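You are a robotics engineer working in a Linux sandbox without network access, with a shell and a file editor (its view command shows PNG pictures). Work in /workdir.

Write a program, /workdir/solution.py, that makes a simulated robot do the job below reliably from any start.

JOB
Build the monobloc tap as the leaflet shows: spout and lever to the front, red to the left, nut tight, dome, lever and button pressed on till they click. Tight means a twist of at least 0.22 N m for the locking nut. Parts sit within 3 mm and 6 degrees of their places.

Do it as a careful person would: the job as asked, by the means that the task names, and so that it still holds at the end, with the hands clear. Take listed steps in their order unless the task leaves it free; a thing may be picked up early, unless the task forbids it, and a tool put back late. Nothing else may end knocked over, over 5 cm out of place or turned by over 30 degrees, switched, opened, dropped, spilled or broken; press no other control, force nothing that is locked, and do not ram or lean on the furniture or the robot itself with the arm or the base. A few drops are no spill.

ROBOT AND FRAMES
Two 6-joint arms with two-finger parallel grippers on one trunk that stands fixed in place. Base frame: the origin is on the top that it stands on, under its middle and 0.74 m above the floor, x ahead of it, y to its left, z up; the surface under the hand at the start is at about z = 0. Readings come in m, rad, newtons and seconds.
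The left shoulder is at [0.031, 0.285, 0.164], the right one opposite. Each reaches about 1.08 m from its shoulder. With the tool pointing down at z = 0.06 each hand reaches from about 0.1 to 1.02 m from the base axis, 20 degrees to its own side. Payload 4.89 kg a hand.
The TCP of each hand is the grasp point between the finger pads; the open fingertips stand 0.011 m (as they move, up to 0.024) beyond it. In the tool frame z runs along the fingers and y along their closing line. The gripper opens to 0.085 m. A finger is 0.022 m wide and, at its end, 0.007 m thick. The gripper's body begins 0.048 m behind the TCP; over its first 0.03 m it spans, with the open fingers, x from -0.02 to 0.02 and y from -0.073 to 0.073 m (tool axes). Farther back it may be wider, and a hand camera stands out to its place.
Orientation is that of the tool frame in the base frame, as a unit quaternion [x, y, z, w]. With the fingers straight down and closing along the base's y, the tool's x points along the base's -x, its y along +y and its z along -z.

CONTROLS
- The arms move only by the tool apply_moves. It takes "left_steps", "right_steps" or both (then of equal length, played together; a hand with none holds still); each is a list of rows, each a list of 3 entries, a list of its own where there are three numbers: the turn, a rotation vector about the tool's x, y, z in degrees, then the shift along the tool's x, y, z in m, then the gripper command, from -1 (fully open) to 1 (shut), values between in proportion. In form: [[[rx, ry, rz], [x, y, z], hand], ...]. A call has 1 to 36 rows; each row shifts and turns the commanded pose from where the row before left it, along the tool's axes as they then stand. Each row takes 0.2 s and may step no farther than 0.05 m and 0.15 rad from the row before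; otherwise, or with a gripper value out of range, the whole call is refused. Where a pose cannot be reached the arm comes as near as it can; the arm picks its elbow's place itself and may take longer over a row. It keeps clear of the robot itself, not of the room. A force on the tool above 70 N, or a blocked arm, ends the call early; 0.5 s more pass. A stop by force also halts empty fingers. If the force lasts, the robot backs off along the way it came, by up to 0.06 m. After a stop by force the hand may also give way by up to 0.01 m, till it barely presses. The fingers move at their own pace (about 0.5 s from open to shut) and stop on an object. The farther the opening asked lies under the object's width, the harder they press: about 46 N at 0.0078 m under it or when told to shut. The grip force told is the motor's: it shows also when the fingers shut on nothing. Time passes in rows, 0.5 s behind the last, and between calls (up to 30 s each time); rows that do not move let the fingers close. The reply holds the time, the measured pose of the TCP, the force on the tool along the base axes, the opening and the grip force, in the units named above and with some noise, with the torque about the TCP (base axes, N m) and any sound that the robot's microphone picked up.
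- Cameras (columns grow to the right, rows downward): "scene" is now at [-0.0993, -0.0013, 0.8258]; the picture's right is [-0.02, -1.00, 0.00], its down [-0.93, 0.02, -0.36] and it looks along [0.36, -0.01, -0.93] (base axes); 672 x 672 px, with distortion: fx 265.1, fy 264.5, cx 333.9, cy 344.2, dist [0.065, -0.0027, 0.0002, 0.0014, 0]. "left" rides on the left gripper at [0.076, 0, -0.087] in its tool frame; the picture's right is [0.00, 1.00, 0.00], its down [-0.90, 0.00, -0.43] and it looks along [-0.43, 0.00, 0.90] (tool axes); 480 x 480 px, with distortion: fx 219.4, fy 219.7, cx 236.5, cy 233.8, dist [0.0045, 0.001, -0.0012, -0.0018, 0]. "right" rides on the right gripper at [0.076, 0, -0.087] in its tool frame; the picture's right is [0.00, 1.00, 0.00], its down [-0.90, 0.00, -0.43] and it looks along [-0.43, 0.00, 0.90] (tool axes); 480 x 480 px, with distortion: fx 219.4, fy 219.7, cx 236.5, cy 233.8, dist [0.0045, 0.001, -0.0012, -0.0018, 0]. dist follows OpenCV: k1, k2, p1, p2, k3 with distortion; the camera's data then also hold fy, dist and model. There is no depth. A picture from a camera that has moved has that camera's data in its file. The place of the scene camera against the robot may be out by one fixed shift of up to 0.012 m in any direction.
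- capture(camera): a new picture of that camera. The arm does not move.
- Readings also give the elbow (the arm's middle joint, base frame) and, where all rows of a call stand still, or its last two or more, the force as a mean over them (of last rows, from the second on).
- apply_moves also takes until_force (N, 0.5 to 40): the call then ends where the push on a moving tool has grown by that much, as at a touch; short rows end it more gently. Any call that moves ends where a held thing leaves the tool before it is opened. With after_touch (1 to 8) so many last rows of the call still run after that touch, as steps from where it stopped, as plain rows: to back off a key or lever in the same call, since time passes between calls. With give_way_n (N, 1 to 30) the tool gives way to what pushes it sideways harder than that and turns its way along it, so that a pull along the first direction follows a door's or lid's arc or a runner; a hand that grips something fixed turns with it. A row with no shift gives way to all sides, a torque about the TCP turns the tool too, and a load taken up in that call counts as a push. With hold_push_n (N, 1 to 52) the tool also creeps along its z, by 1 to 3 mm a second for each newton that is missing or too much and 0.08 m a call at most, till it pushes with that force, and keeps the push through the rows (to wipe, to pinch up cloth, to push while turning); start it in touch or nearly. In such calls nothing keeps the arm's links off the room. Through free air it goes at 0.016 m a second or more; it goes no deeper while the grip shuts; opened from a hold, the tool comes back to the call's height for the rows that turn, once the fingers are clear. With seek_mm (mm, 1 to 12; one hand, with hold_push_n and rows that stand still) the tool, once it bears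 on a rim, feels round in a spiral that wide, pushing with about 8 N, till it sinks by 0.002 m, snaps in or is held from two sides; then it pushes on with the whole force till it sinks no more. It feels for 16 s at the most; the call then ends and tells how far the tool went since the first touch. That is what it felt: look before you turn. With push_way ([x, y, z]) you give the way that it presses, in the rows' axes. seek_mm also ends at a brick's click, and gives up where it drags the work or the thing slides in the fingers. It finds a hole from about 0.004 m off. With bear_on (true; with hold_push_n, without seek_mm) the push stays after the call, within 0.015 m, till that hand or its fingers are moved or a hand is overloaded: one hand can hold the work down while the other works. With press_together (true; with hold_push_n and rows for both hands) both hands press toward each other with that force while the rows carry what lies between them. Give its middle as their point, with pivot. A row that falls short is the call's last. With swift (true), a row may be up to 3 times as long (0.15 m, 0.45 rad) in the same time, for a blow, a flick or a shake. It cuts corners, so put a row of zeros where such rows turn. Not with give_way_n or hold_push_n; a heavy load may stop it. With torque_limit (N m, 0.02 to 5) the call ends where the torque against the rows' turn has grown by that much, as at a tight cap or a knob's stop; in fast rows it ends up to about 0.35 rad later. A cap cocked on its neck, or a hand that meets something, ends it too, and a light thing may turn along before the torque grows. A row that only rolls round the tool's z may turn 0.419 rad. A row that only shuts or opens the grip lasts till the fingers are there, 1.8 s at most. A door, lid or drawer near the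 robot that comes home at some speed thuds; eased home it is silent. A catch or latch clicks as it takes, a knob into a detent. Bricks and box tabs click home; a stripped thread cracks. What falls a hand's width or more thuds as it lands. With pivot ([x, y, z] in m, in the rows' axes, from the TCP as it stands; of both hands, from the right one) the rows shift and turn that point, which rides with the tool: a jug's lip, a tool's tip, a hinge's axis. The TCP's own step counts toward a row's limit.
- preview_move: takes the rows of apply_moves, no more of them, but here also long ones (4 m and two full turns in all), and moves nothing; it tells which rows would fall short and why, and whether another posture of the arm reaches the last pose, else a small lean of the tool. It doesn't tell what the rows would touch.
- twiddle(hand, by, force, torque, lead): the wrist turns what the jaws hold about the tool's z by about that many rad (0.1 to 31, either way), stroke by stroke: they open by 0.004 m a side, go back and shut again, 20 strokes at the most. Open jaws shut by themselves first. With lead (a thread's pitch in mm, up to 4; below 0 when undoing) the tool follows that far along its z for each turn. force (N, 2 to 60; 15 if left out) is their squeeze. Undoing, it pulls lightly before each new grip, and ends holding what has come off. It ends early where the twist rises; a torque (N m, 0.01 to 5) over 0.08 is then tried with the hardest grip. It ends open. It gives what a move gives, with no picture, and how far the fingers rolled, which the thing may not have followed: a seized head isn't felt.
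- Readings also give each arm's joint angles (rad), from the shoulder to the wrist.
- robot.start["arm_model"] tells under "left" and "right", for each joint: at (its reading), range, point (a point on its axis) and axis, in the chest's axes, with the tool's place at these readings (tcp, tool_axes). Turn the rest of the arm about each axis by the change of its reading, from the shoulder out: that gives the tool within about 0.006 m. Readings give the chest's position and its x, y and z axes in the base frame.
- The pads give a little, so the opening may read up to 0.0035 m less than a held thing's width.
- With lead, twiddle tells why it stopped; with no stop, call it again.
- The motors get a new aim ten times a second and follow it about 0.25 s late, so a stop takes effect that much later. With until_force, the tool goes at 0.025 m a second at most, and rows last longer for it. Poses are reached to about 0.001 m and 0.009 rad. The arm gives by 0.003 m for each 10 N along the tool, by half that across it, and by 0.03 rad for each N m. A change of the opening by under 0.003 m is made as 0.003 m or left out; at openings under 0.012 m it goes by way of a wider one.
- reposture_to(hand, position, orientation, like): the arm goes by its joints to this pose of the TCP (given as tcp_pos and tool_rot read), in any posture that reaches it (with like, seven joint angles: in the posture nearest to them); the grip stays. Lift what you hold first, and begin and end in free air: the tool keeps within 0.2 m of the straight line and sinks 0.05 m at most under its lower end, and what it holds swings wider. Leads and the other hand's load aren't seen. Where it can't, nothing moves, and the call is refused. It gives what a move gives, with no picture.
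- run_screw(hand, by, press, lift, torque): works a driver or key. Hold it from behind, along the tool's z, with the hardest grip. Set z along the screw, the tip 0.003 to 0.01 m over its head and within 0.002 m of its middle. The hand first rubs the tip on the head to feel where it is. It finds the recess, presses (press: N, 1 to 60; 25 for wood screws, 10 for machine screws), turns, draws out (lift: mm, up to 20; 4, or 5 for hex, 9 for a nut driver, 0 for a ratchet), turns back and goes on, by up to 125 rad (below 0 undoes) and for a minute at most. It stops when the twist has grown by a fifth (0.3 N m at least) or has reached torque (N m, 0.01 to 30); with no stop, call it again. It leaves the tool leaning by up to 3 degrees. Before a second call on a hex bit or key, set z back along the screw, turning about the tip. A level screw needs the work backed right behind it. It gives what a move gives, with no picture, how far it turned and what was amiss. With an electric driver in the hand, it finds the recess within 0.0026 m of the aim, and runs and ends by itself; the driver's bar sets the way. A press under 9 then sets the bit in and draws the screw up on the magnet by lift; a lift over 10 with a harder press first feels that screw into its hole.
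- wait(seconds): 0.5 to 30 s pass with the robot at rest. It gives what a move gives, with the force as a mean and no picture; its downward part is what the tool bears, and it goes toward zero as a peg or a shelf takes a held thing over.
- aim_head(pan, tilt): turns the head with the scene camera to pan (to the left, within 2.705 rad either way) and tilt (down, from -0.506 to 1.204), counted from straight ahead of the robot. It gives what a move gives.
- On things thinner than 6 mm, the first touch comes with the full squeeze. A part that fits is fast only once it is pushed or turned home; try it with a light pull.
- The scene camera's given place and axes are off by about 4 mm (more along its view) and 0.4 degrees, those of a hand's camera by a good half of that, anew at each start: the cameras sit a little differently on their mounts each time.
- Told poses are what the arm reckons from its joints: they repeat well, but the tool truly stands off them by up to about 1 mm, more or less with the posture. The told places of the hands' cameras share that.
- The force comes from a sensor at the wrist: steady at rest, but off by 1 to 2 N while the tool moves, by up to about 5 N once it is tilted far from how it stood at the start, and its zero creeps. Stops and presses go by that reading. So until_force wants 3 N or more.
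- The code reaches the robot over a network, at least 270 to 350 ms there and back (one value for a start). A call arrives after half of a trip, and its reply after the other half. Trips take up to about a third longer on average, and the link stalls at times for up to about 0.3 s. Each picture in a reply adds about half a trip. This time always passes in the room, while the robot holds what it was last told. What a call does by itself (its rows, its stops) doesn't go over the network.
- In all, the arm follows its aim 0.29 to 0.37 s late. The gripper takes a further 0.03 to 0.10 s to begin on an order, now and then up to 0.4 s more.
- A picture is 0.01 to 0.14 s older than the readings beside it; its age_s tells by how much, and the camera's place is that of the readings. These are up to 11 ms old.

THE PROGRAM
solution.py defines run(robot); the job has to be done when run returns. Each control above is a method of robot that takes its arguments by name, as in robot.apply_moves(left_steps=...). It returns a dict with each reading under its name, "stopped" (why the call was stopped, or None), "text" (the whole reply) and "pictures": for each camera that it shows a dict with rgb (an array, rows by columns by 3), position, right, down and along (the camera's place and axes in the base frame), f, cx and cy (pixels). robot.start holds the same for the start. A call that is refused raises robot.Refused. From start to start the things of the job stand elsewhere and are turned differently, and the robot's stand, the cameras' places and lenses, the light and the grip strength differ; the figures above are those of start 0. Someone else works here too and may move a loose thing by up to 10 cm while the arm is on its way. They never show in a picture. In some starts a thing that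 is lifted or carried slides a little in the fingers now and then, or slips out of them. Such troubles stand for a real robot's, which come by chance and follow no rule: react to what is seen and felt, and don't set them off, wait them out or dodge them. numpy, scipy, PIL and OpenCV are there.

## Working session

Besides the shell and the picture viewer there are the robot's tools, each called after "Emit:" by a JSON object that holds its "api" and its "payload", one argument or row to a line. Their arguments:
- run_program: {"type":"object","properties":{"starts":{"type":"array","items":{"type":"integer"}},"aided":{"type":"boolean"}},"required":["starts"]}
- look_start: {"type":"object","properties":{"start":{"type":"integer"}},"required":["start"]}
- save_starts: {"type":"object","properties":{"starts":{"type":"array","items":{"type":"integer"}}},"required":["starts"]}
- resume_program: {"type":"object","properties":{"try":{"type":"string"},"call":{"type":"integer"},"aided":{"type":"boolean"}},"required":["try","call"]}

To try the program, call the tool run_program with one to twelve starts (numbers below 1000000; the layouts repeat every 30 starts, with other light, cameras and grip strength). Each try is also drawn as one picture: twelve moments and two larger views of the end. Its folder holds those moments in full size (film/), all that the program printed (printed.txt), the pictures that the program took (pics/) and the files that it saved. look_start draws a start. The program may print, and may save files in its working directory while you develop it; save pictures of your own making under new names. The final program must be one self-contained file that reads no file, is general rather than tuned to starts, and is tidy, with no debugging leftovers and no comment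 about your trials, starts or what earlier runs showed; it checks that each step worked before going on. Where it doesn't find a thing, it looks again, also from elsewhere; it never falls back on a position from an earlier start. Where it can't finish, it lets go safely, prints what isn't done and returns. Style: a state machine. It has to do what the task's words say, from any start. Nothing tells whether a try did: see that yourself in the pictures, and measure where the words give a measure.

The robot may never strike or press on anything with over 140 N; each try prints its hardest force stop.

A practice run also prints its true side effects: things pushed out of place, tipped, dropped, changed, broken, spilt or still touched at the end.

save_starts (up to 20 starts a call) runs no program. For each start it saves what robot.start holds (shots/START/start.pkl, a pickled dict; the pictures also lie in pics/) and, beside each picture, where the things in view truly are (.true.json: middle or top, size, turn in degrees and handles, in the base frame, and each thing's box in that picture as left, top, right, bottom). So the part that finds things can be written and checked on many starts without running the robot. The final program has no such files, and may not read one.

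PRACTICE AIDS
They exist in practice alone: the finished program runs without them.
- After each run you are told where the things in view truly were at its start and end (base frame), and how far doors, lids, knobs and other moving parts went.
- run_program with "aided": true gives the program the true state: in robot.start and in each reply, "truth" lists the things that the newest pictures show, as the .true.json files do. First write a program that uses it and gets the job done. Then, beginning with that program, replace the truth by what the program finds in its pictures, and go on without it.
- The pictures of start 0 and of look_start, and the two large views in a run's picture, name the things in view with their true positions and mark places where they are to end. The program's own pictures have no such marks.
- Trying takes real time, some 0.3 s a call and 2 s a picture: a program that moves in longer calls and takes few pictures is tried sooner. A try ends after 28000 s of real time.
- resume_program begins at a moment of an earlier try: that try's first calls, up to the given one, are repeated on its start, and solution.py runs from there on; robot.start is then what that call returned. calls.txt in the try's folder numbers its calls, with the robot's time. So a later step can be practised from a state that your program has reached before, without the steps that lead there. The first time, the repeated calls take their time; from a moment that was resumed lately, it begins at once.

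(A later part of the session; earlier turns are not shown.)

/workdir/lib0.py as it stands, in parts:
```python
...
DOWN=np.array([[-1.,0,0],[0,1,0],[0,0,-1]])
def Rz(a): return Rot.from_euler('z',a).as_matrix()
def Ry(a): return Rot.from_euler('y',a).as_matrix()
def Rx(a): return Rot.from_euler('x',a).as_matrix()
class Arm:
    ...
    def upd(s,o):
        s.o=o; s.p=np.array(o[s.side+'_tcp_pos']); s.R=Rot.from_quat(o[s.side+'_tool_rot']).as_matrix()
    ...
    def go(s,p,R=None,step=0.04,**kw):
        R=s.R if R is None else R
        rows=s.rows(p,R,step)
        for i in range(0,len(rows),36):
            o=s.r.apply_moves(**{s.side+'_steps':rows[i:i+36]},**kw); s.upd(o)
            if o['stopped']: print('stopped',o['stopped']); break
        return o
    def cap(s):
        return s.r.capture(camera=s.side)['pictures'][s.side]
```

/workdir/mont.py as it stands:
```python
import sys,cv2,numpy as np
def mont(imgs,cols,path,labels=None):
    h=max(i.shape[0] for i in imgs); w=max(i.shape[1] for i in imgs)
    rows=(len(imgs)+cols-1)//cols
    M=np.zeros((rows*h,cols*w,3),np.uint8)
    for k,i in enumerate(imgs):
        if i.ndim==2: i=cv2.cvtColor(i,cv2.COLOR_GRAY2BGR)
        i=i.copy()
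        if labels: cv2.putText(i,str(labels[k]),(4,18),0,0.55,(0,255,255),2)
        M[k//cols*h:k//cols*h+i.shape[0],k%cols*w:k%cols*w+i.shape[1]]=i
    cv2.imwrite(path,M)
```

View /workdir/v/a.png

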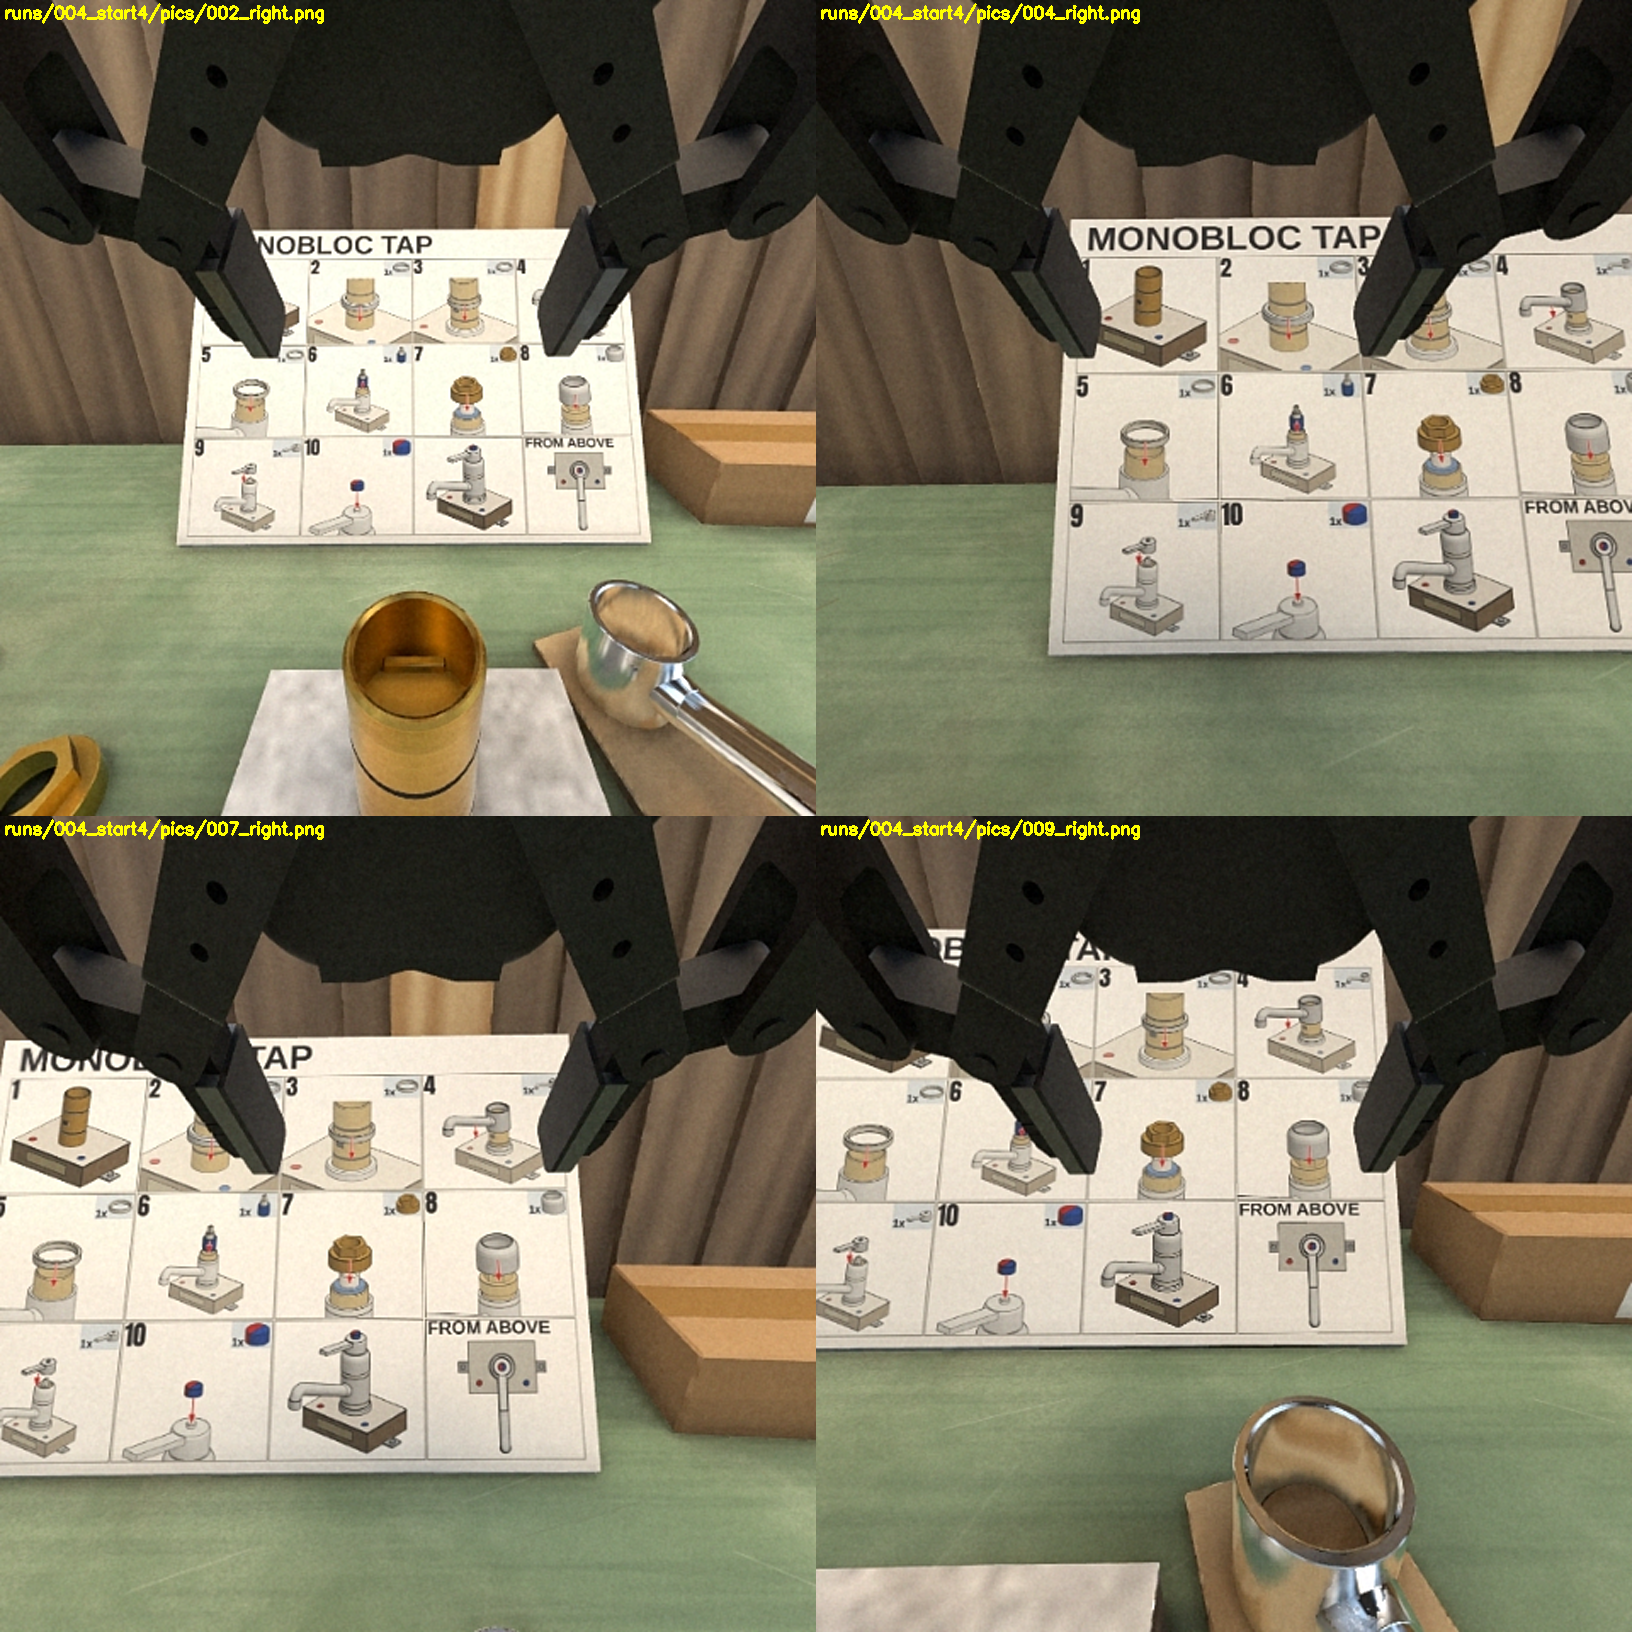

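View /workdir/runs/004_start4/film.png

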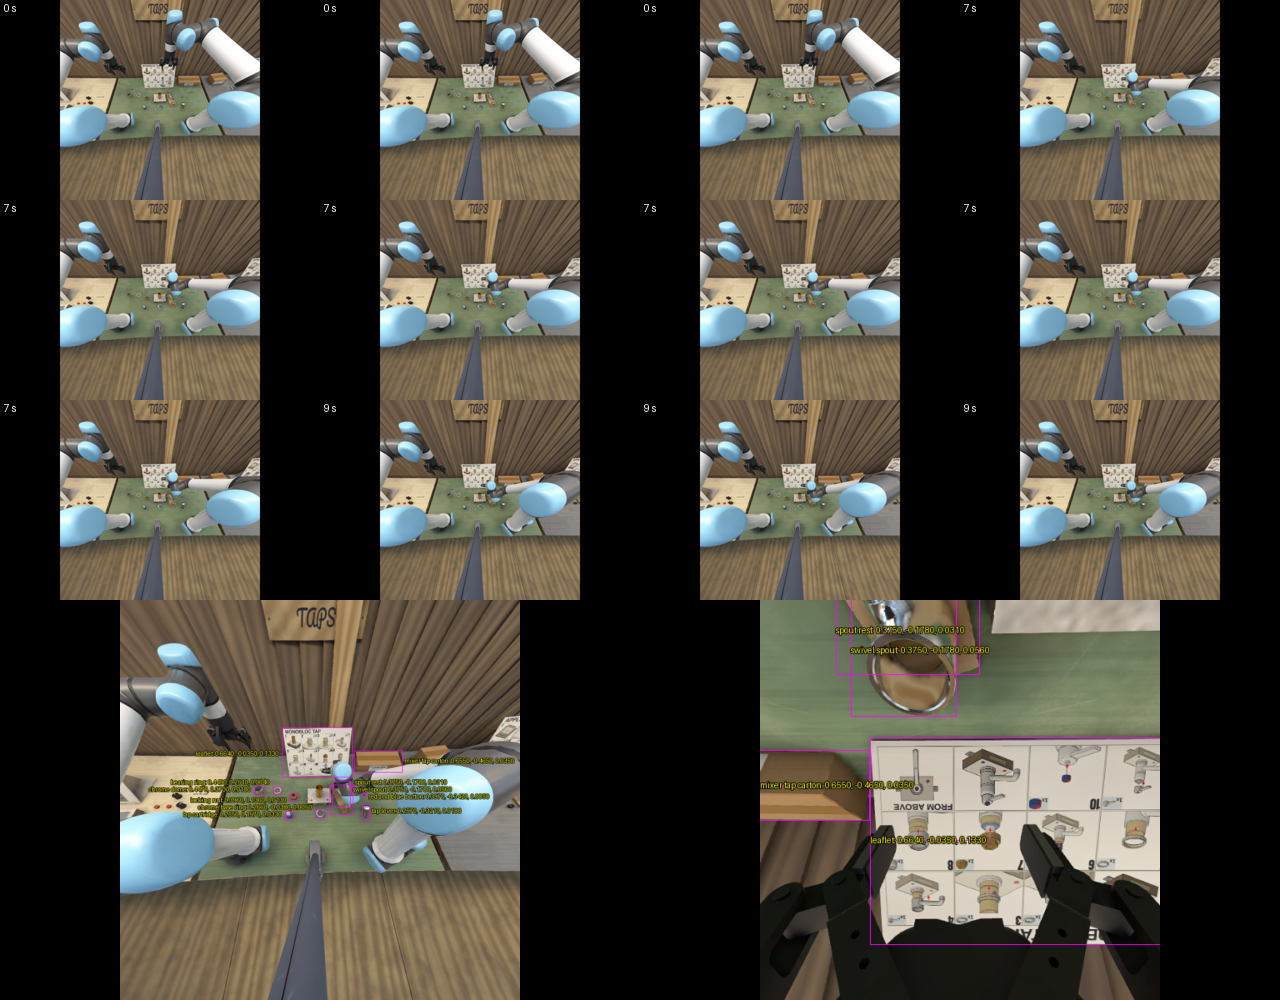

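```bash
cd /workdir; python3 -c "import torch" ; python3 -c "import sklearn"; python3 -c "import matplotlib"; python3 -c "import mujoco"; which gcc g++; cat >> lib0.py <<'E'
CAM=np.array([0.076,0,-0.087]); ALONG=np.array([-0.4287,0,0.9034])
def toolR(yaw,tilt=0): return Rz(np.radians(yaw))@Ry(-np.radians(tilt))@DOWN
def look(a,target,dist,yaw,tilt,off=0):
    R=toolR(yaw,tilt)
    d=R@Ry(np.radians(off))@ALONG
    c=np.array(target)-dist*d
    p=c-R@CAM
    a.go(p,R); print('look',target,dist,yaw,tilt,'tcp',a.p.round(3))
    return a.cap()
def up(a,z=0.28):
    a.go([a.p[0],a.p[1],z])
E
cat lib0.py > solution.py; cat >> solution.py <<'E'
def run(robot):
    a=Arm(robot,'right'); b=Arm(robot,'left')
    a.go([0.42,-0.035,0.26],toolR(0,35))
    for (y,z) in [(0.02,0.15),(-0.085,0.15),(-0.17,0.14)]:
        a.go([0.54,y,z+0.06],toolR(0,20)); a.cap()
    for (y,z) in [(-0.17,0.14),(-0.085,0.15),(0.02,0.15),(0.11,0.15)]:
        a.go([0.55,y,0.15],toolR(0,5)); a.cap()
    a.go([0.5,0,0.26],toolR(0,0))
    a.go([0.38,-0.03,0.26],toolR(0,0));a.cap()
    a.go([0.44,-0.03,0.2],toolR(0,0));a.cap()
    a.go([0.38,-0.03,0.2],toolR(90,0));a.cap()
    up(a)
    a.go([0.4,-0.34,0.2],toolR(0,0))
    look(a,[0.397,-0.342,0.005],0.12,0,0,10)
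    look(a,[0.397,-0.342,0.005],0.11,0,25,10)
    up(a,0.15)
    look(a,[0.28,-0.321,0.018],0.15,0,0,10)
    look(a,[0.28,-0.321,0.018],0.15,90,0,10)
    up(a,0.25)
    look(a,[0.375,-0.178,0.06],0.22,90,0,10)
    up(a,0.3)
    b.go([0.42,0.33,0.2],toolR(0,0))
    look(b,[0.447,0.37,0.018],0.14,0,0,10)
    look(b,[0.449,0.251,0.004],0.13,0,0,10)
    look(b,[0.396,0.136,0.013],0.14,0,0,10)
    up(b,0.15)
    look(b,[0.255,0.157,0.05],0.14,0,0,10)
    look(b,[0.255,0.157,0.05],0.14,-90,0,10)
    up(b,0.2)
E
```

```text
Traceback (most recent call last):
  File "<string>", line 1, in <module>
    import torch
ModuleNotFoundError: No module named 'torch'
Traceback (most recent call last):
  File "<string>", line 1, in <module>
    import sklearn
ModuleNotFoundError: No module named 'sklearn'
Traceback (most recent call last):
  File "<string>", line 1, in <module>
    import matplotlib
ModuleNotFoundError: No module named 'matplotlib'
which: no gcc in (/usr/local/sbin:/usr/local/bin:/usr/sbin:/usr/bin:/sbin:/bin)
which: no g++ in (/usr/local/sbin:/usr/local/bin:/usr/sbin:/usr/bin:/sbin:/bin)
```

Emit:
{"api": "run_program", "payload": {
  "starts": [4],
  "aided": true
}}

```text
start 4: the program ran to its end; ended at 67 s after 50 calls; force stops 0; side effects: none; picture: runs/005_start4/film.png
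truly, at the start (base frame, m): chrome base ring middle [0.266, -0.038, 0.005], turned 51.0 degrees; bearing ring middle [0.449, 0.251, 0.004], turned 47.0 degrees; swivel spout middle [0.375, -0.178, 0.056], turned -73.0 degrees; tap cartridge middle [0.255, 0.157, 0.033], turned -153.0 degrees; locking nut middle [0.396, 0.136, 0.013], turned 16.0 degrees; chrome dome middle [0.447, 0.37, 0.018], turned -132.0 degrees; tap lever middle [0.257, -0.321, 0.018], turned -106.0 degrees; red and blue button middle [0.397, -0.342, 0.005], turned 26.0 degrees; leaflet middle [0.664, -0.035, 0.133], turned -90.0 degrees; spout rest middle [0.375, -0.178, 0.031], turned -73.0 degrees
truly, at the end (base frame, m): chrome base ring middle [0.266, -0.038, 0.005], turned 51.0 degrees; bearing ring middle [0.164, 0.315, 0.004], turned 109.0 degrees; bearing ring middle [0.449, 0.251, 0.004], turned 47.0 degrees; swivel spout middle [0.375, -0.178, 0.056], turned -73.0 degrees; tap cartridge middle [0.255, 0.157, 0.033], turned -153.0 degrees; locking nut middle [0.396, 0.136, 0.013], turned 16.0 degrees; chrome dome middle [0.447, 0.37, 0.018], turned -132.0 degrees; tap lever middle [0.257, -0.321, 0.018], turned -106.0 degrees; red and blue button middle [0.397, -0.342, 0.005], turned 26.0 degrees; spout rest middle [0.375, -0.178, 0.031], turned -73.0 degrees; leaflet middle [0.664, -0.035, 0.133], turned -90.0 degrees
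look [0.397, -0.342, 0.005] 0.12 0 0 tcp [ 0.441 -0.341  0.034]
look [0.397, -0.342, 0.005] 0.11 0 25 tcp [ 0.432 -0.342  0.042]
look [0.28, -0.321, 0.018] 0.15 0 0 tcp [ 0.317 -0.32   0.075]
look [0.28, -0.321, 0.018] 0.15 90 0 tcp [ 0.28  -0.286  0.075]
look [0.375, -0.178, 0.06] 0.22 90 0 tcp [ 0.376 -0.16   0.185]
look [0.447, 0.37, 0.018] 0.14 0 0 tcp [0.486 0.37  0.066]
look [0.449, 0.251, 0.004] 0.13 0 0 tcp [0.491 0.251 0.042]
look [0.396, 0.136, 0.013] 0.14 0 0 tcp [0.435 0.137 0.062]
look [0.255, 0.157, 0.05] 0.14 0 0 tcp [0.294 0.158 0.098]
look [0.255, 0.157, 0.05] 0.14 -90 0 tcp [0.255 0.117 0.098]
```

```bash
cd /workdir; python3 -c "
from mont import *
import glob
F=sorted(glob.glob('runs/005_start4/pics/*.png'))[3:]
print(len(F))
G=F[:7]
mont([cv2.resize(cv2.imread(f)[::-1,::-1][140:],None,fx=1.6,fy=1.6,interpolation=cv2.INTER_CUBIC) for f in G[1:]],2,'v/a.png',[f[-13:] for f in G[1:]])
G=F[7:]
mont([cv2.resize(cv2.imread(f)[:330,60:420],None,fx=1.15,fy=1.15,interpolation=cv2.INTER_CUBIC) for f in G],4,'v/b.png',[f[-13:] for f in G])
"
```

```text
20
```

View /workdir/v/a.png

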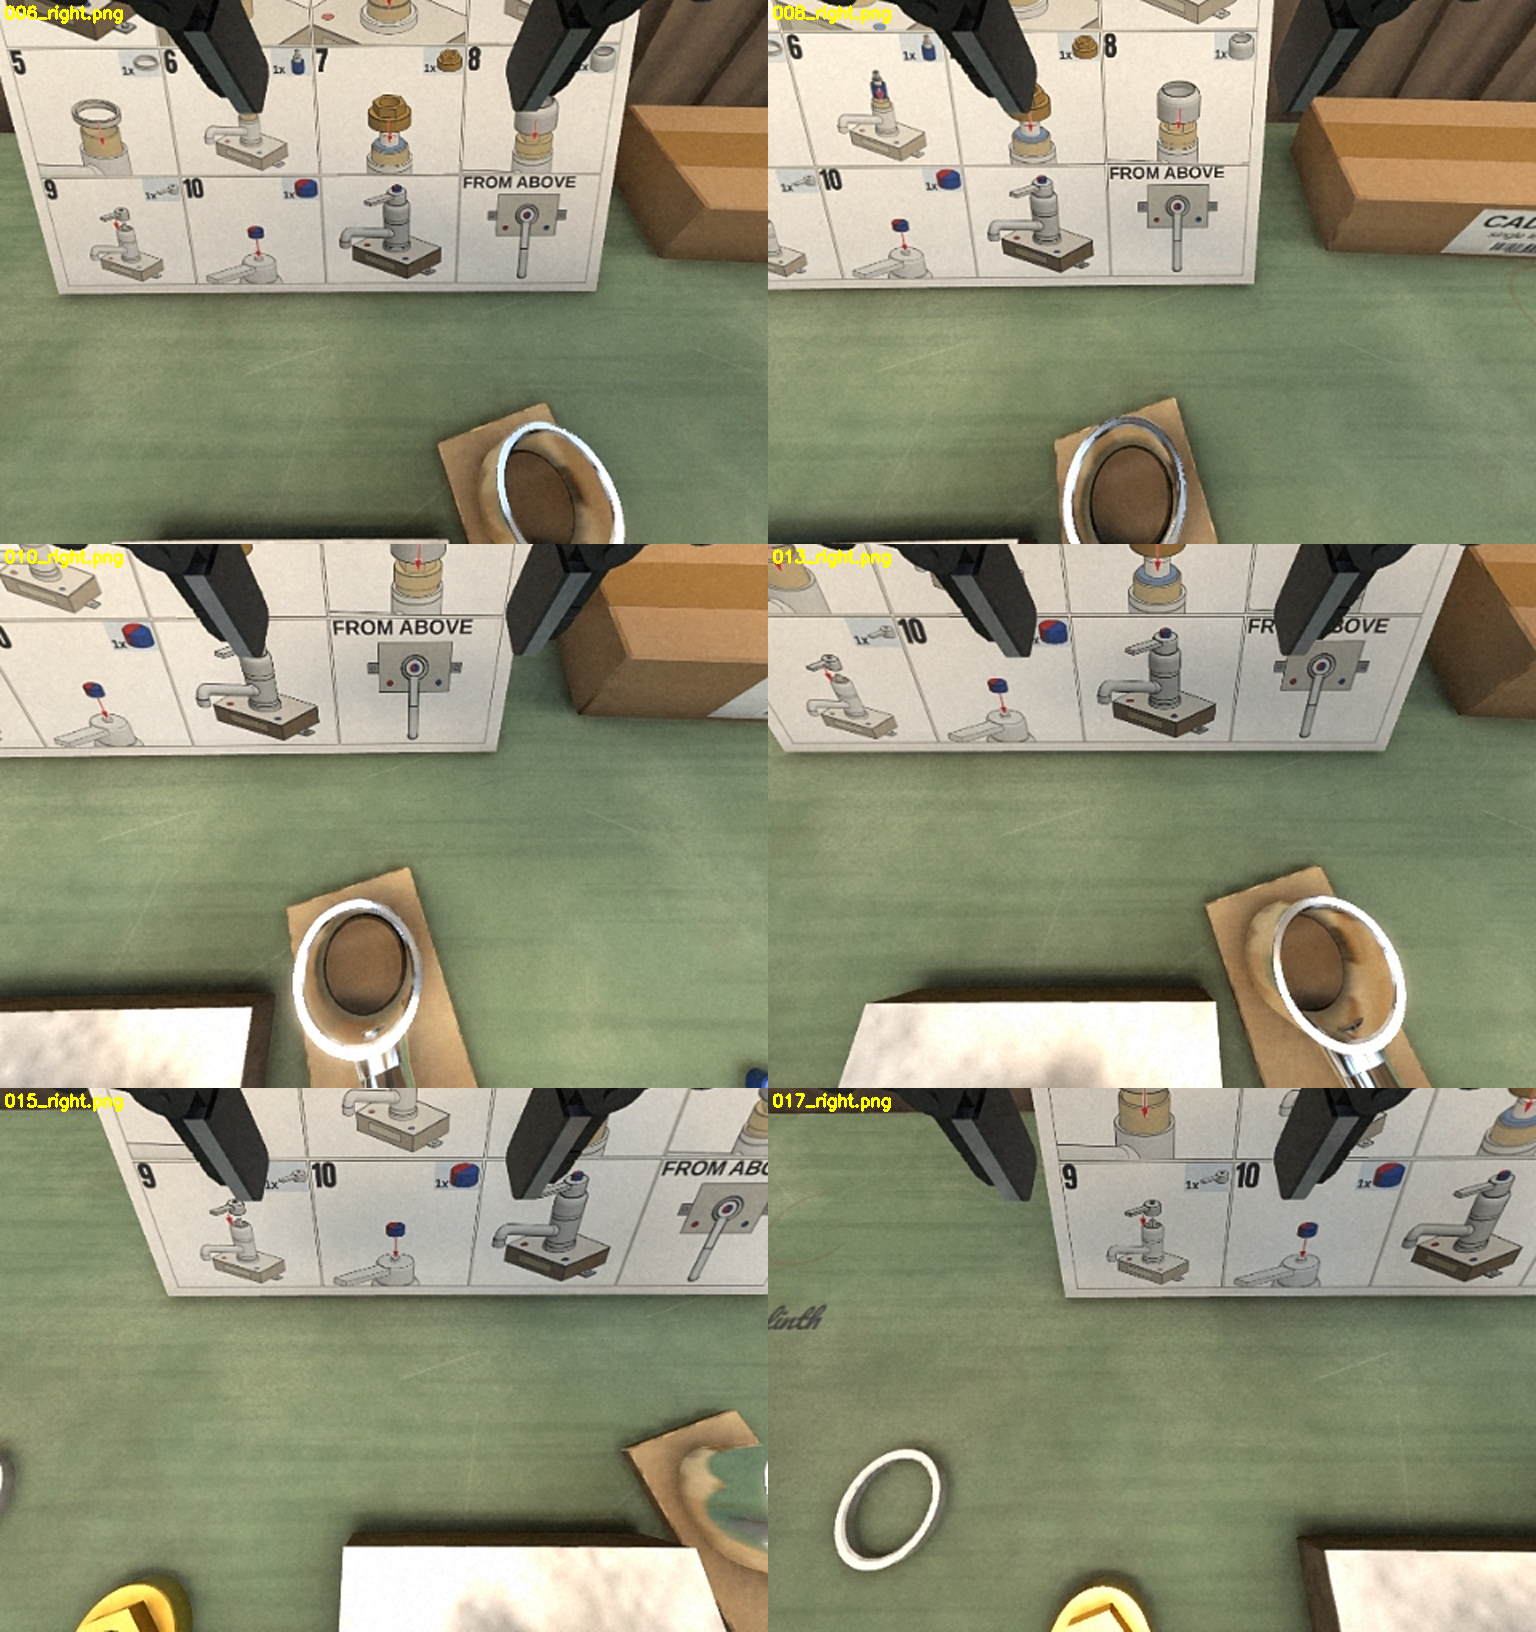

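View /workdir/v/b.png

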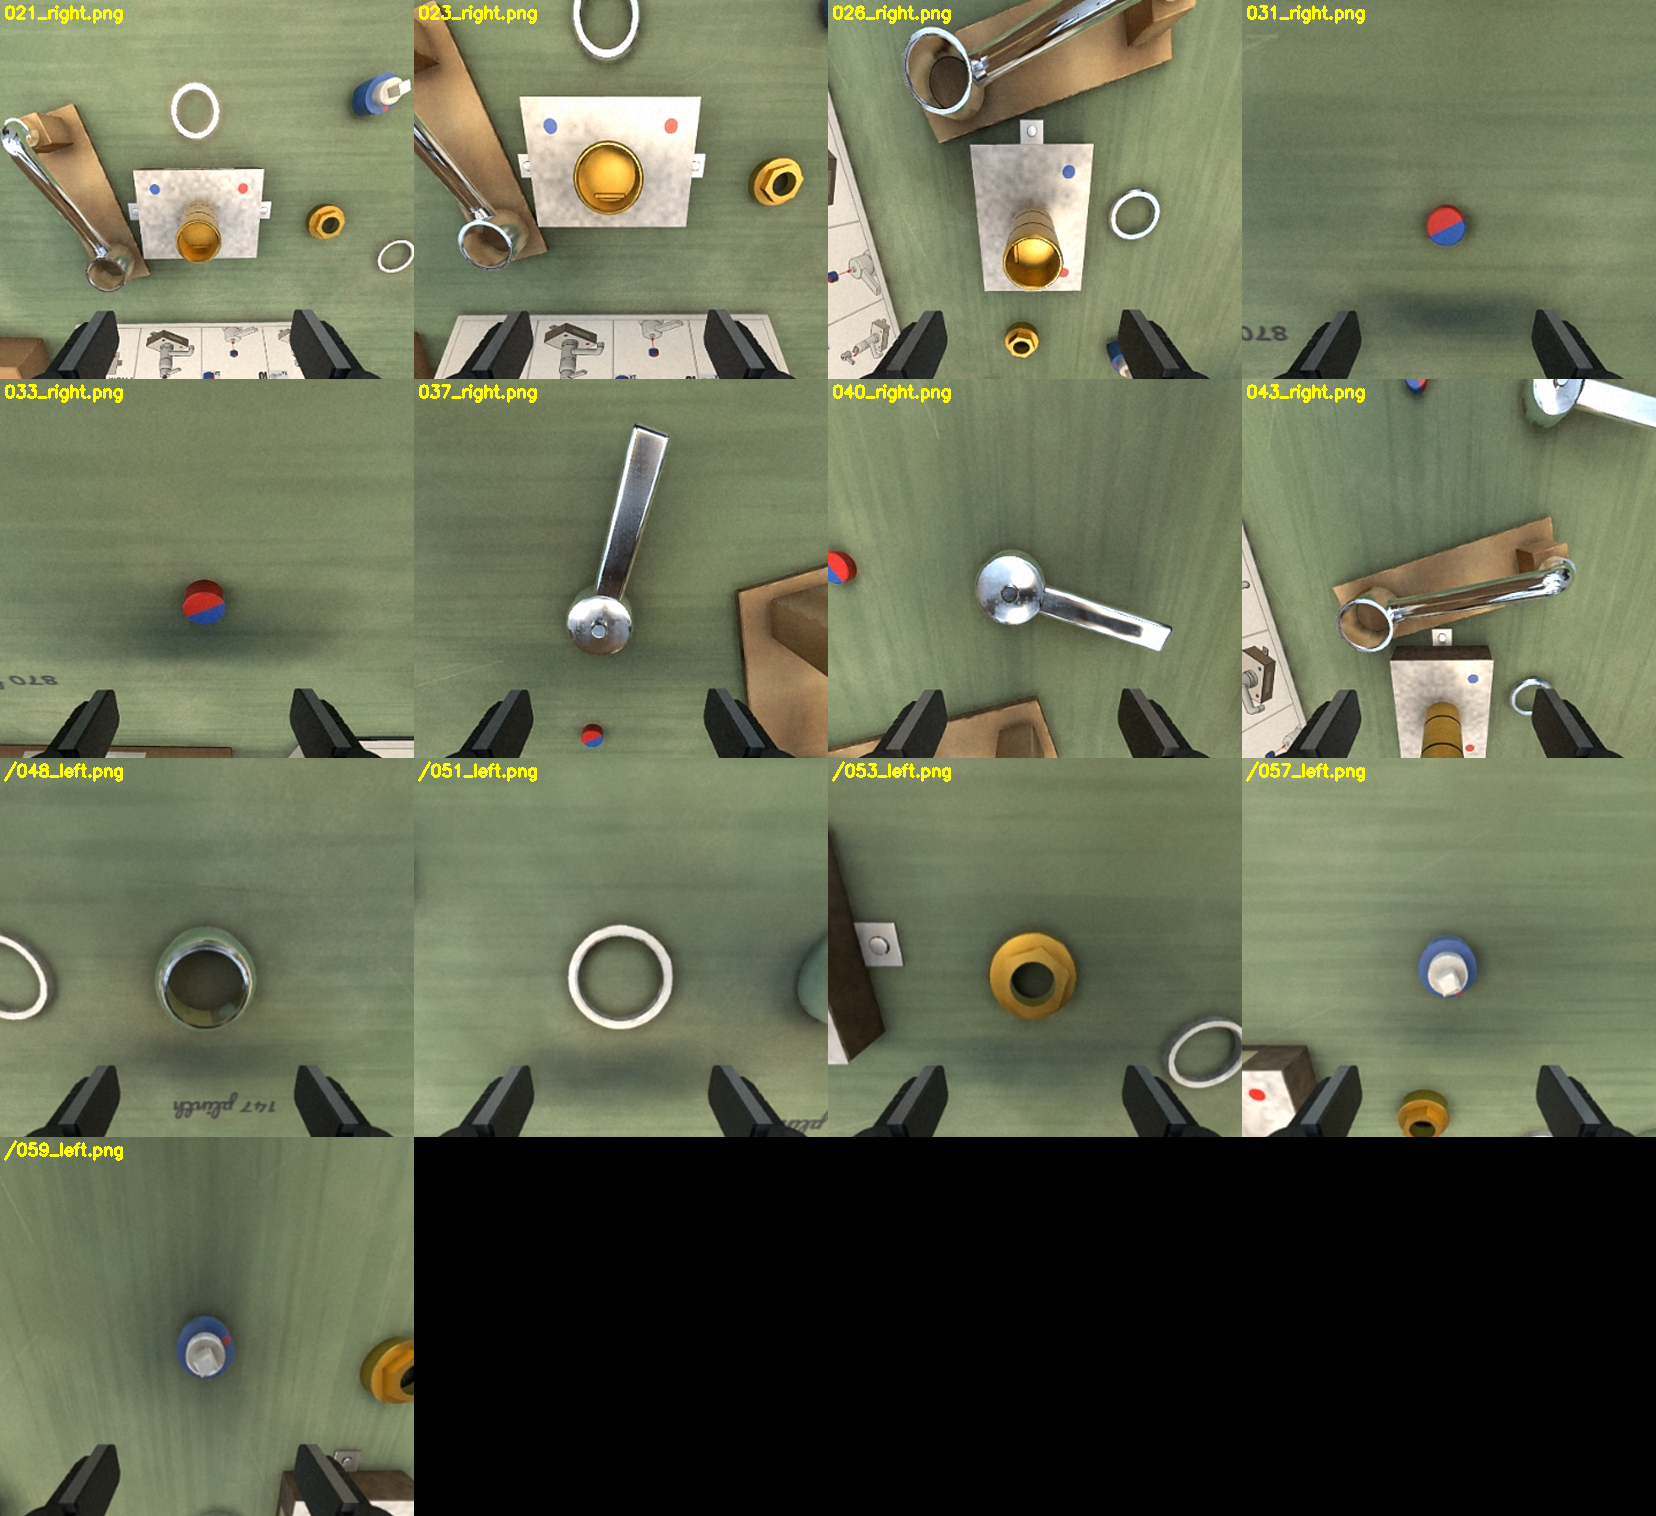

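```bash
cd /workdir; cat >> lib0.py <<'E'
def gcmd(w): return float(np.clip(1-2*w/0.085,-1,1))
def grip(a,w):
    a.g=gcmd(w); o=a.r.apply_moves(**{a.side+'_steps':[[[0,0,0],[0,0,0],a.g]]*3}); a.upd(o)
    print('grip',w,o[a.side+'_gripper_width'],o[a.side+'_grasp_force']); return o
def ext(w): return 0.011+np.sqrt(0.0571**2-(0.0376-(0.085-w)/2)**2)-0.043
def touch(a,dz,f=4):
    n=int(np.ceil(dz/0.002))
    o=a.r.apply_moves(**{a.side+'_steps':[[[0,0,0],[0,0,dz/n],a.g]]*n},until_force=f); a.upd(o)
    print('touch',a.p,o[a.side+'_force'],o['stopped']); return o
E
cat lib0.py > solution.py; cat >> solution.py <<'E'
def show(h,v,sgn,drop,yaws,tilts=(45,85)):
    # h holds part; its centre is 'drop' below the tcp
    P=np.array([0.33,0.0,0.30])
    up(h,0.3+drop)
    for yw in yaws:
        h.go(P+[0,0,drop],toolR(yw)); h.go(P+[0,0,drop],toolR(yw)); pic=v.cap(); print('show',yw,h.p,Rot.from_matrix(h.R).as_quat(),h.o['time_s'])
    for t in tilts:
        R=Rx(np.radians(-sgn*t))@toolR(yaws[-1])
        h.go(P-R[:,2]*drop,R); v.cap(); print('show tilt',t,h.p,Rot.from_matrix(h.R).as_quat(),h.o['time_s'])
    h.go(P+[0,0,drop],toolR(yaws[-1]))
def run(robot):
    a=Arm(robot,'right'); b=Arm(robot,'left')
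    b.go([0.36,0.28,0.06],toolR(0))
    for w in (0.085,0.07,0.057,0.05,0.035,0.018,0.0):
        grip(b,w); b.go([0.36,0.28,0.035],toolR(0)); touch(b,0.03); o=robot.wait(seconds=0.5); print(o['left_tcp_pos'],o['left_force'],ext(w)); b.go([0.36,0.28,0.04],toolR(0))
    up(b,0.25); grip(b,0.085)
    Rv=np.array([[0,1,0],[0,0,1],[1,0,0.]])
    Rv=np.column_stack([[0,0,1],[1,0,0],[0,1,0]]).astype(float)
    a.go([0.33,-0.2,0.36],toolR(90))
    a.go(np.array([0.33,-0.115,0.30])-Rv@CAM+[0,-0.05,0.03],Rv); print(a.o['text'])
    a.go(np.array([0.33,-0.115,0.30])-Rv@CAM,Rv); print(a.o['text'])
    for (xy,w,tip,drop,yaws) in [((0.255,0.157),0.010,0.052,0.04,(117,72,27,-18,-63)),((0.396,0.136),0.03,0.017,0.028,(16,)),((0.447,0.37),0.05,0.015,0.02,(90,0)),((0.449,0.251),0.05,0.002,0.02,(90,))]:
        yw=27 if w<0.02 else (16 if w==0.03 else 0)
        z=tip+ext(w)
        b.go([xy[0],xy[1],0.3],toolR(yw)); grip(b,min(0.085,w+0.03)); b.go([xy[0],xy[1],z+0.03]); b.go([xy[0],xy[1],z],toolR(yw),step=0.01); grip(b,0); b.cap()
        show(b,a,1,drop,yaws,(45,70))
        b.go([xy[0],xy[1],0.3],toolR(yw)); b.go([xy[0],xy[1],z+0.03]); b.go([xy[0],xy[1],z+0.001],toolR(yw),step=0.01); grip(b,min(0.085,w+0.03)); up(b,0.3)
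E
```

```text
(no output)
```

Emit:
{"api": "run_program", "payload": {
  "starts": [4],
  "aided": true
}}

```text
start 4: the program ran to its end; ended at 231 s after 136 calls; force stops 0; side effects: none; picture: runs/006_start4/film.png
truly, at the start (base frame, m): chrome base ring middle [0.266, -0.038, 0.005], turned 51.0 degrees; bearing ring middle [0.449, 0.251, 0.004], turned 47.0 degrees; swivel spout middle [0.375, -0.178, 0.056], turned -73.0 degrees; tap cartridge middle [0.255, 0.157, 0.033], turned -153.0 degrees; locking nut middle [0.396, 0.136, 0.013], turned 16.0 degrees; chrome dome middle [0.447, 0.37, 0.018], turned -132.0 degrees; tap lever middle [0.257, -0.321, 0.018], turned -106.0 degrees; red and blue button middle [0.397, -0.342, 0.005], turned 26.0 degrees; leaflet middle [0.664, -0.035, 0.133], turned -90.0 degrees; spout rest middle [0.375, -0.178, 0.031], turned -73.0 degrees
truly, at the end (base frame, m): chrome base ring middle [0.266, -0.038, 0.005], turned 51.0 degrees; bearing ring middle [0.164, 0.315, 0.004], turned 109.0 degrees; bearing ring middle [0.449, 0.251, 0.004], turned 54.0 degrees; swivel spout middle [0.375, -0.178, 0.056], turned -73.0 degrees; tap cartridge middle [0.057, -0.036, 0.018], turned -16.0 degrees; locking nut middle [0.388, 0.228, 0.013], turned 16.0 degrees; chrome dome middle [0.447, 0.371, 0.018], turned -132.0 degrees; tap lever middle [0.257, -0.321, 0.018], turned -106.0 degrees; spout rest middle [0.375, -0.178, 0.031], turned -73.0 degrees; leaflet middle [0.664, -0.035, 0.133], turned -90.0 degrees
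9, -0.391]
right_force: [0.6, 0.9, -0.6]
right_wrist_torque: [-0.01, -0.19, -0.06]
right_gripper_width: 0.0852
right_grasp_force: 0.0
right_joint angles: [0.065, -0.742, 0.0, 2.768, 3.103, 0.967, -2.595]
right_elbow: [-0.2272, -0.4321, 0.4781]
right hand out of reach, approached as far as the arm can: row 1 (row 1: the arm would meet the robot's body; short by 0.013 m and 0.14 rad)
right joints allow a turn about the tool's z of: [5.585, -0.349]
chest position: [-0.0001, 0.0001, 0.1639]
chest axes: [[1.0, 0.0, 0.0], [0.0, 1.0, 0.0], [0.0, 0.0, 1.0]]
head pan, tilt: [-0.035, 1.103]
grip 0.04 0.0408 0.0
grip 0 0.0092 43.9
stopped stopped in row 11 (left hand): the held thing left the tool; the commanded pose is now the measured one
show 117 [3.295e-01 1.000e-04 3.399e-01] [ 0.85295949 -0.52197521  0.00099995 -0.00099995] 88.2
show 72 [ 0.3295 -0.0007  0.34  ] [-0.58793357  0.8089086  -0.00099989  0.        ] 92.0
show 27 [ 3.311e-01 -1.000e-04  3.397e-01] [-0.23688668  0.97153523  0.         -0.00199904] 95.7
show -18 [0.3311 0.0006 0.3401] [0.15596226 0.98776099 0.         0.00199952] 99.5
show -63 [ 3.305e-01 -3.000e-04  3.402e-01] [ 0.52007125  0.85411702 -0.00300041 -0.00100014] 103.2
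show tilt 45 [0.33   0.0289 0.3284] [ 0.48391943  0.78786883 -0.32294623  0.20196638] 105.8
show tilt 70 [0.3302 0.0374 0.3138] [ 0.42922777  0.69636952 -0.49126068  0.29915875] 108.1
grip 0.04 0.04 0.1
grip 0.06 0.06 0.0
grip 0 0.0 32.6
show 16 [0.3297 0.0009 0.3272] [-0.13694174  0.9905786   0.         -0.00099957] 137.3
show tilt 45 [0.3303 0.0194 0.3204] [-0.12802234  0.91515971 -0.37906615 -0.04900855] 139.9
show tilt 70 [0.3305 0.0264 0.3094] [-0.11694563  0.80962361 -0.56973513 -0.07896329] 142.2
grip 0.06 0.06 0.1
grip 0.08 0.08 0.1
grip 0 0.0528 43.5
show 90 [0.3301 0.0006 0.3204] [ 0.70710324 -0.70710324 -0.00100015 -0.00300044] 171.9
show 0 [ 0.33   -0.0008  0.3197] [-9.999930e-04  9.999930e-01 -2.999979e-03  1.999986e-03] 176.9
show tilt 45 [0.3299 0.0147 0.314 ] [-0.00099977  0.92378432 -0.3829106  -0.00099977] 179.4
show tilt 70 [0.33   0.019  0.3069] [ 0.          0.81970127 -0.57279126  0.        ] 181.7
grip 0.08 0.0796 0.1
grip 0.08 0.0796 0.0
grip 0 0.0508 43.9
show 90 [3.303e-01 3.000e-04 3.205e-01] [ 0.70910354 -0.70510295  0.00100015 -0.00100015] 212.1
show tilt 45 [0.3304 0.0147 0.3141] [-0.65302384  0.65402387 -0.26900982 -0.27100989] 214.7
show tilt 70 [0.3304 0.019  0.3073] [ 0.57905385 -0.57805376  0.40803795  0.40503767] 216.8
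grip 0.08 0.08 0.1
```

```bash
cd /workdir; grep -v "^left_\|^right_\|^chest\|^head" runs/006_start4/printed.txt | head -50; python3 -c "
from mont import *
import glob
F=sorted(glob.glob('runs/006_start4/pics/*.png'))[3:]
print(len(F))
G=F
mont([cv2.resize(cv2.imread(f),None,fx=0.62,fy=0.62,interpolation=cv2.INTER_AREA) for f in G],5,'v/b.png',[f[-13:] for f in G])
"
```

```text
grip 0.085 0.0852 0.1
touch [0.3603 0.2796 0.011 ] [-0.1, -0.3, 0.7] stopped in row 14 (left hand): the force on the tool changed by as much as was asked; the commanded pose now lies on the row's line, as far along as the tool got
[0.3603, 0.2796, 0.011] [0.0, -0.1, 0.4] 0.010972665730671169
grip 0.07 0.0704 0.1
touch [0.3606 0.2805 0.0162] [0.5, -0.9, 1.4] stopped in row 11 (left hand): the force on the tool changed by as much as was asked; the commanded pose now lies on the row's line, as far along as the tool got
[0.3606, 0.2805, 0.0162] [0.4, -0.8, 1.2] 0.016522159885973747
grip 0.057 0.0572 0.2
touch [0.3612 0.2803 0.0196] [-0.3, -0.2, 1.5] stopped in row 10 (left hand): the force on the tool changed by as much as was asked; the commanded pose now lies on the row's line, as far along as the tool got
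[0.3612, 0.2803, 0.0196] [-0.1, -0.2, 1.5] 0.019994711269512785
grip 0.05 0.0504 0.0
touch [0.3602 0.28   0.0209] [-1.0, -0.4, 1.0] stopped in row 9 (left hand): the force on the tool changed by as much as was asked; the commanded pose now lies on the row's line, as far along as the tool got
[0.3602, 0.28, 0.021] [-0.6, -0.3, 0.8] 0.02144529913846492
grip 0.035 0.0352 0.0
touch [0.3608 0.2803 0.0233] [0.5, -0.6, 1.2] stopped in row 8 (left hand): the force on the tool changed by as much as was asked; the commanded pose now lies on the row's line, as far along as the tool got
[0.3608, 0.2803, 0.0233] [0.3, -0.5, 1.2] 0.02369245909456684
grip 0.018 0.0184 0.1
touch [0.3608 0.2791 0.0243] [0.2, -0.9, 1.4] stopped in row 8 (left hand): the force on the tool changed by as much as was asked; the commanded pose now lies on the row's line, as far along as the tool got
[0.3607, 0.2791, 0.0243] [0.1, -0.6, 1.1] 0.024952611880404568
grip 0.0 0.0 32.0
touch [0.3609 0.2799 0.0241] [0.9, -0.4, 1.0] stopped in row 8 (left hand): the force on the tool changed by as much as was asked; the commanded pose now lies on the row's line, as far along as the tool got
[0.3609, 0.2799, 0.0241] [1.1, -0.4, 1.1] 0.024889366317441083
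grip 0.085 0.0852 0.1
time_s: 70.6
right hand out of reach, approached as far as the arm can: row 14 (row 14: the arm would meet the robot's body; short by 0.006 m and 0.105 rad)
right joints allow a turn about the tool's z of: [5.585, -0.349]
time_s: 71.8
right hand out of reach, approached as far as the arm can: row 1 (row 1: the arm would meet the robot's body; short by 0.013 m and 0.14 rad)
right joints allow a turn about the tool's z of: [5.585, -0.349]
grip 0.04 0.0408 0.0
grip 0 0.0092 43.9
stopped stopped in row 11 (left hand): the held thing left the tool; the commanded pose is now the measured one
show 117 [3.295e-01 1.000e-04 3.399e-01] [ 0.85295949 -0.52197521  0.00099995 -0.00099995] 88.2
show 72 [ 0.3295 -0.0007  0.34  ] [-0.58793357  0.8089086  -0.00099989  0.        ] 92.0
show 27 [ 3.311e-01 -1.000e-04  3.397e-01] [-0.23688668  0.97153523  0.         -0.00199904] 95.7
show -18 [0.3311 0.0006 0.3401] [0.15596226 0.98776099 0.         0.00199952] 99.5
show -63 [ 3.305e-01 -3.000e-04  3.402e-01] [ 0.52007125  0.85411702 -0.00300041 -0.00100014] 103.2
show tilt 45 [0.33   0.0289 0.3284] [ 0.48391943  0.78786883 -0.32294623  0.20196638] 105.8
show tilt 70 [0.3302 0.0374 0.3138] [ 0.42922777  0.69636952 -0.49126068  0.29915875] 108.1
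grip 0.04 0.04 0.1
grip 0.06 0.06 0.0
grip 0 0.0 32.6
show 16 [0.3297 0.0009 0.3272] [-0.13694174  0.9905786   0.         -0.00099957] 137.3
show tilt 45 [0.3303 0.0194 0.3204] [-0.12802234  0.91515971 -0.37906615 -0.04900855] 139.9
show tilt 70 [0.3305 0.0264 0.3094] [-0.11694563  0.80962361 -0.56973513 -0.07896329] 142.2
grip 0.06 0.06 0.1
grip 0.08 0.08 0.1
grip 0 0.0528 43.5
show 90 [0.3301 0.0006 0.3204] [ 0.70710324 -0.70710324 -0.00100015 -0.00300044] 171.9
show 0 [ 0.33   -0.0008  0.3197] [-9.999930e-04  9.999930e-01 -2.999979e-03  1.999986e-03] 176.9
show tilt 45 [0.3299 0.0147 0.314 ] [-0.00099977  0.92378432 -0.3829106  -0.00099977] 179.4
21
```

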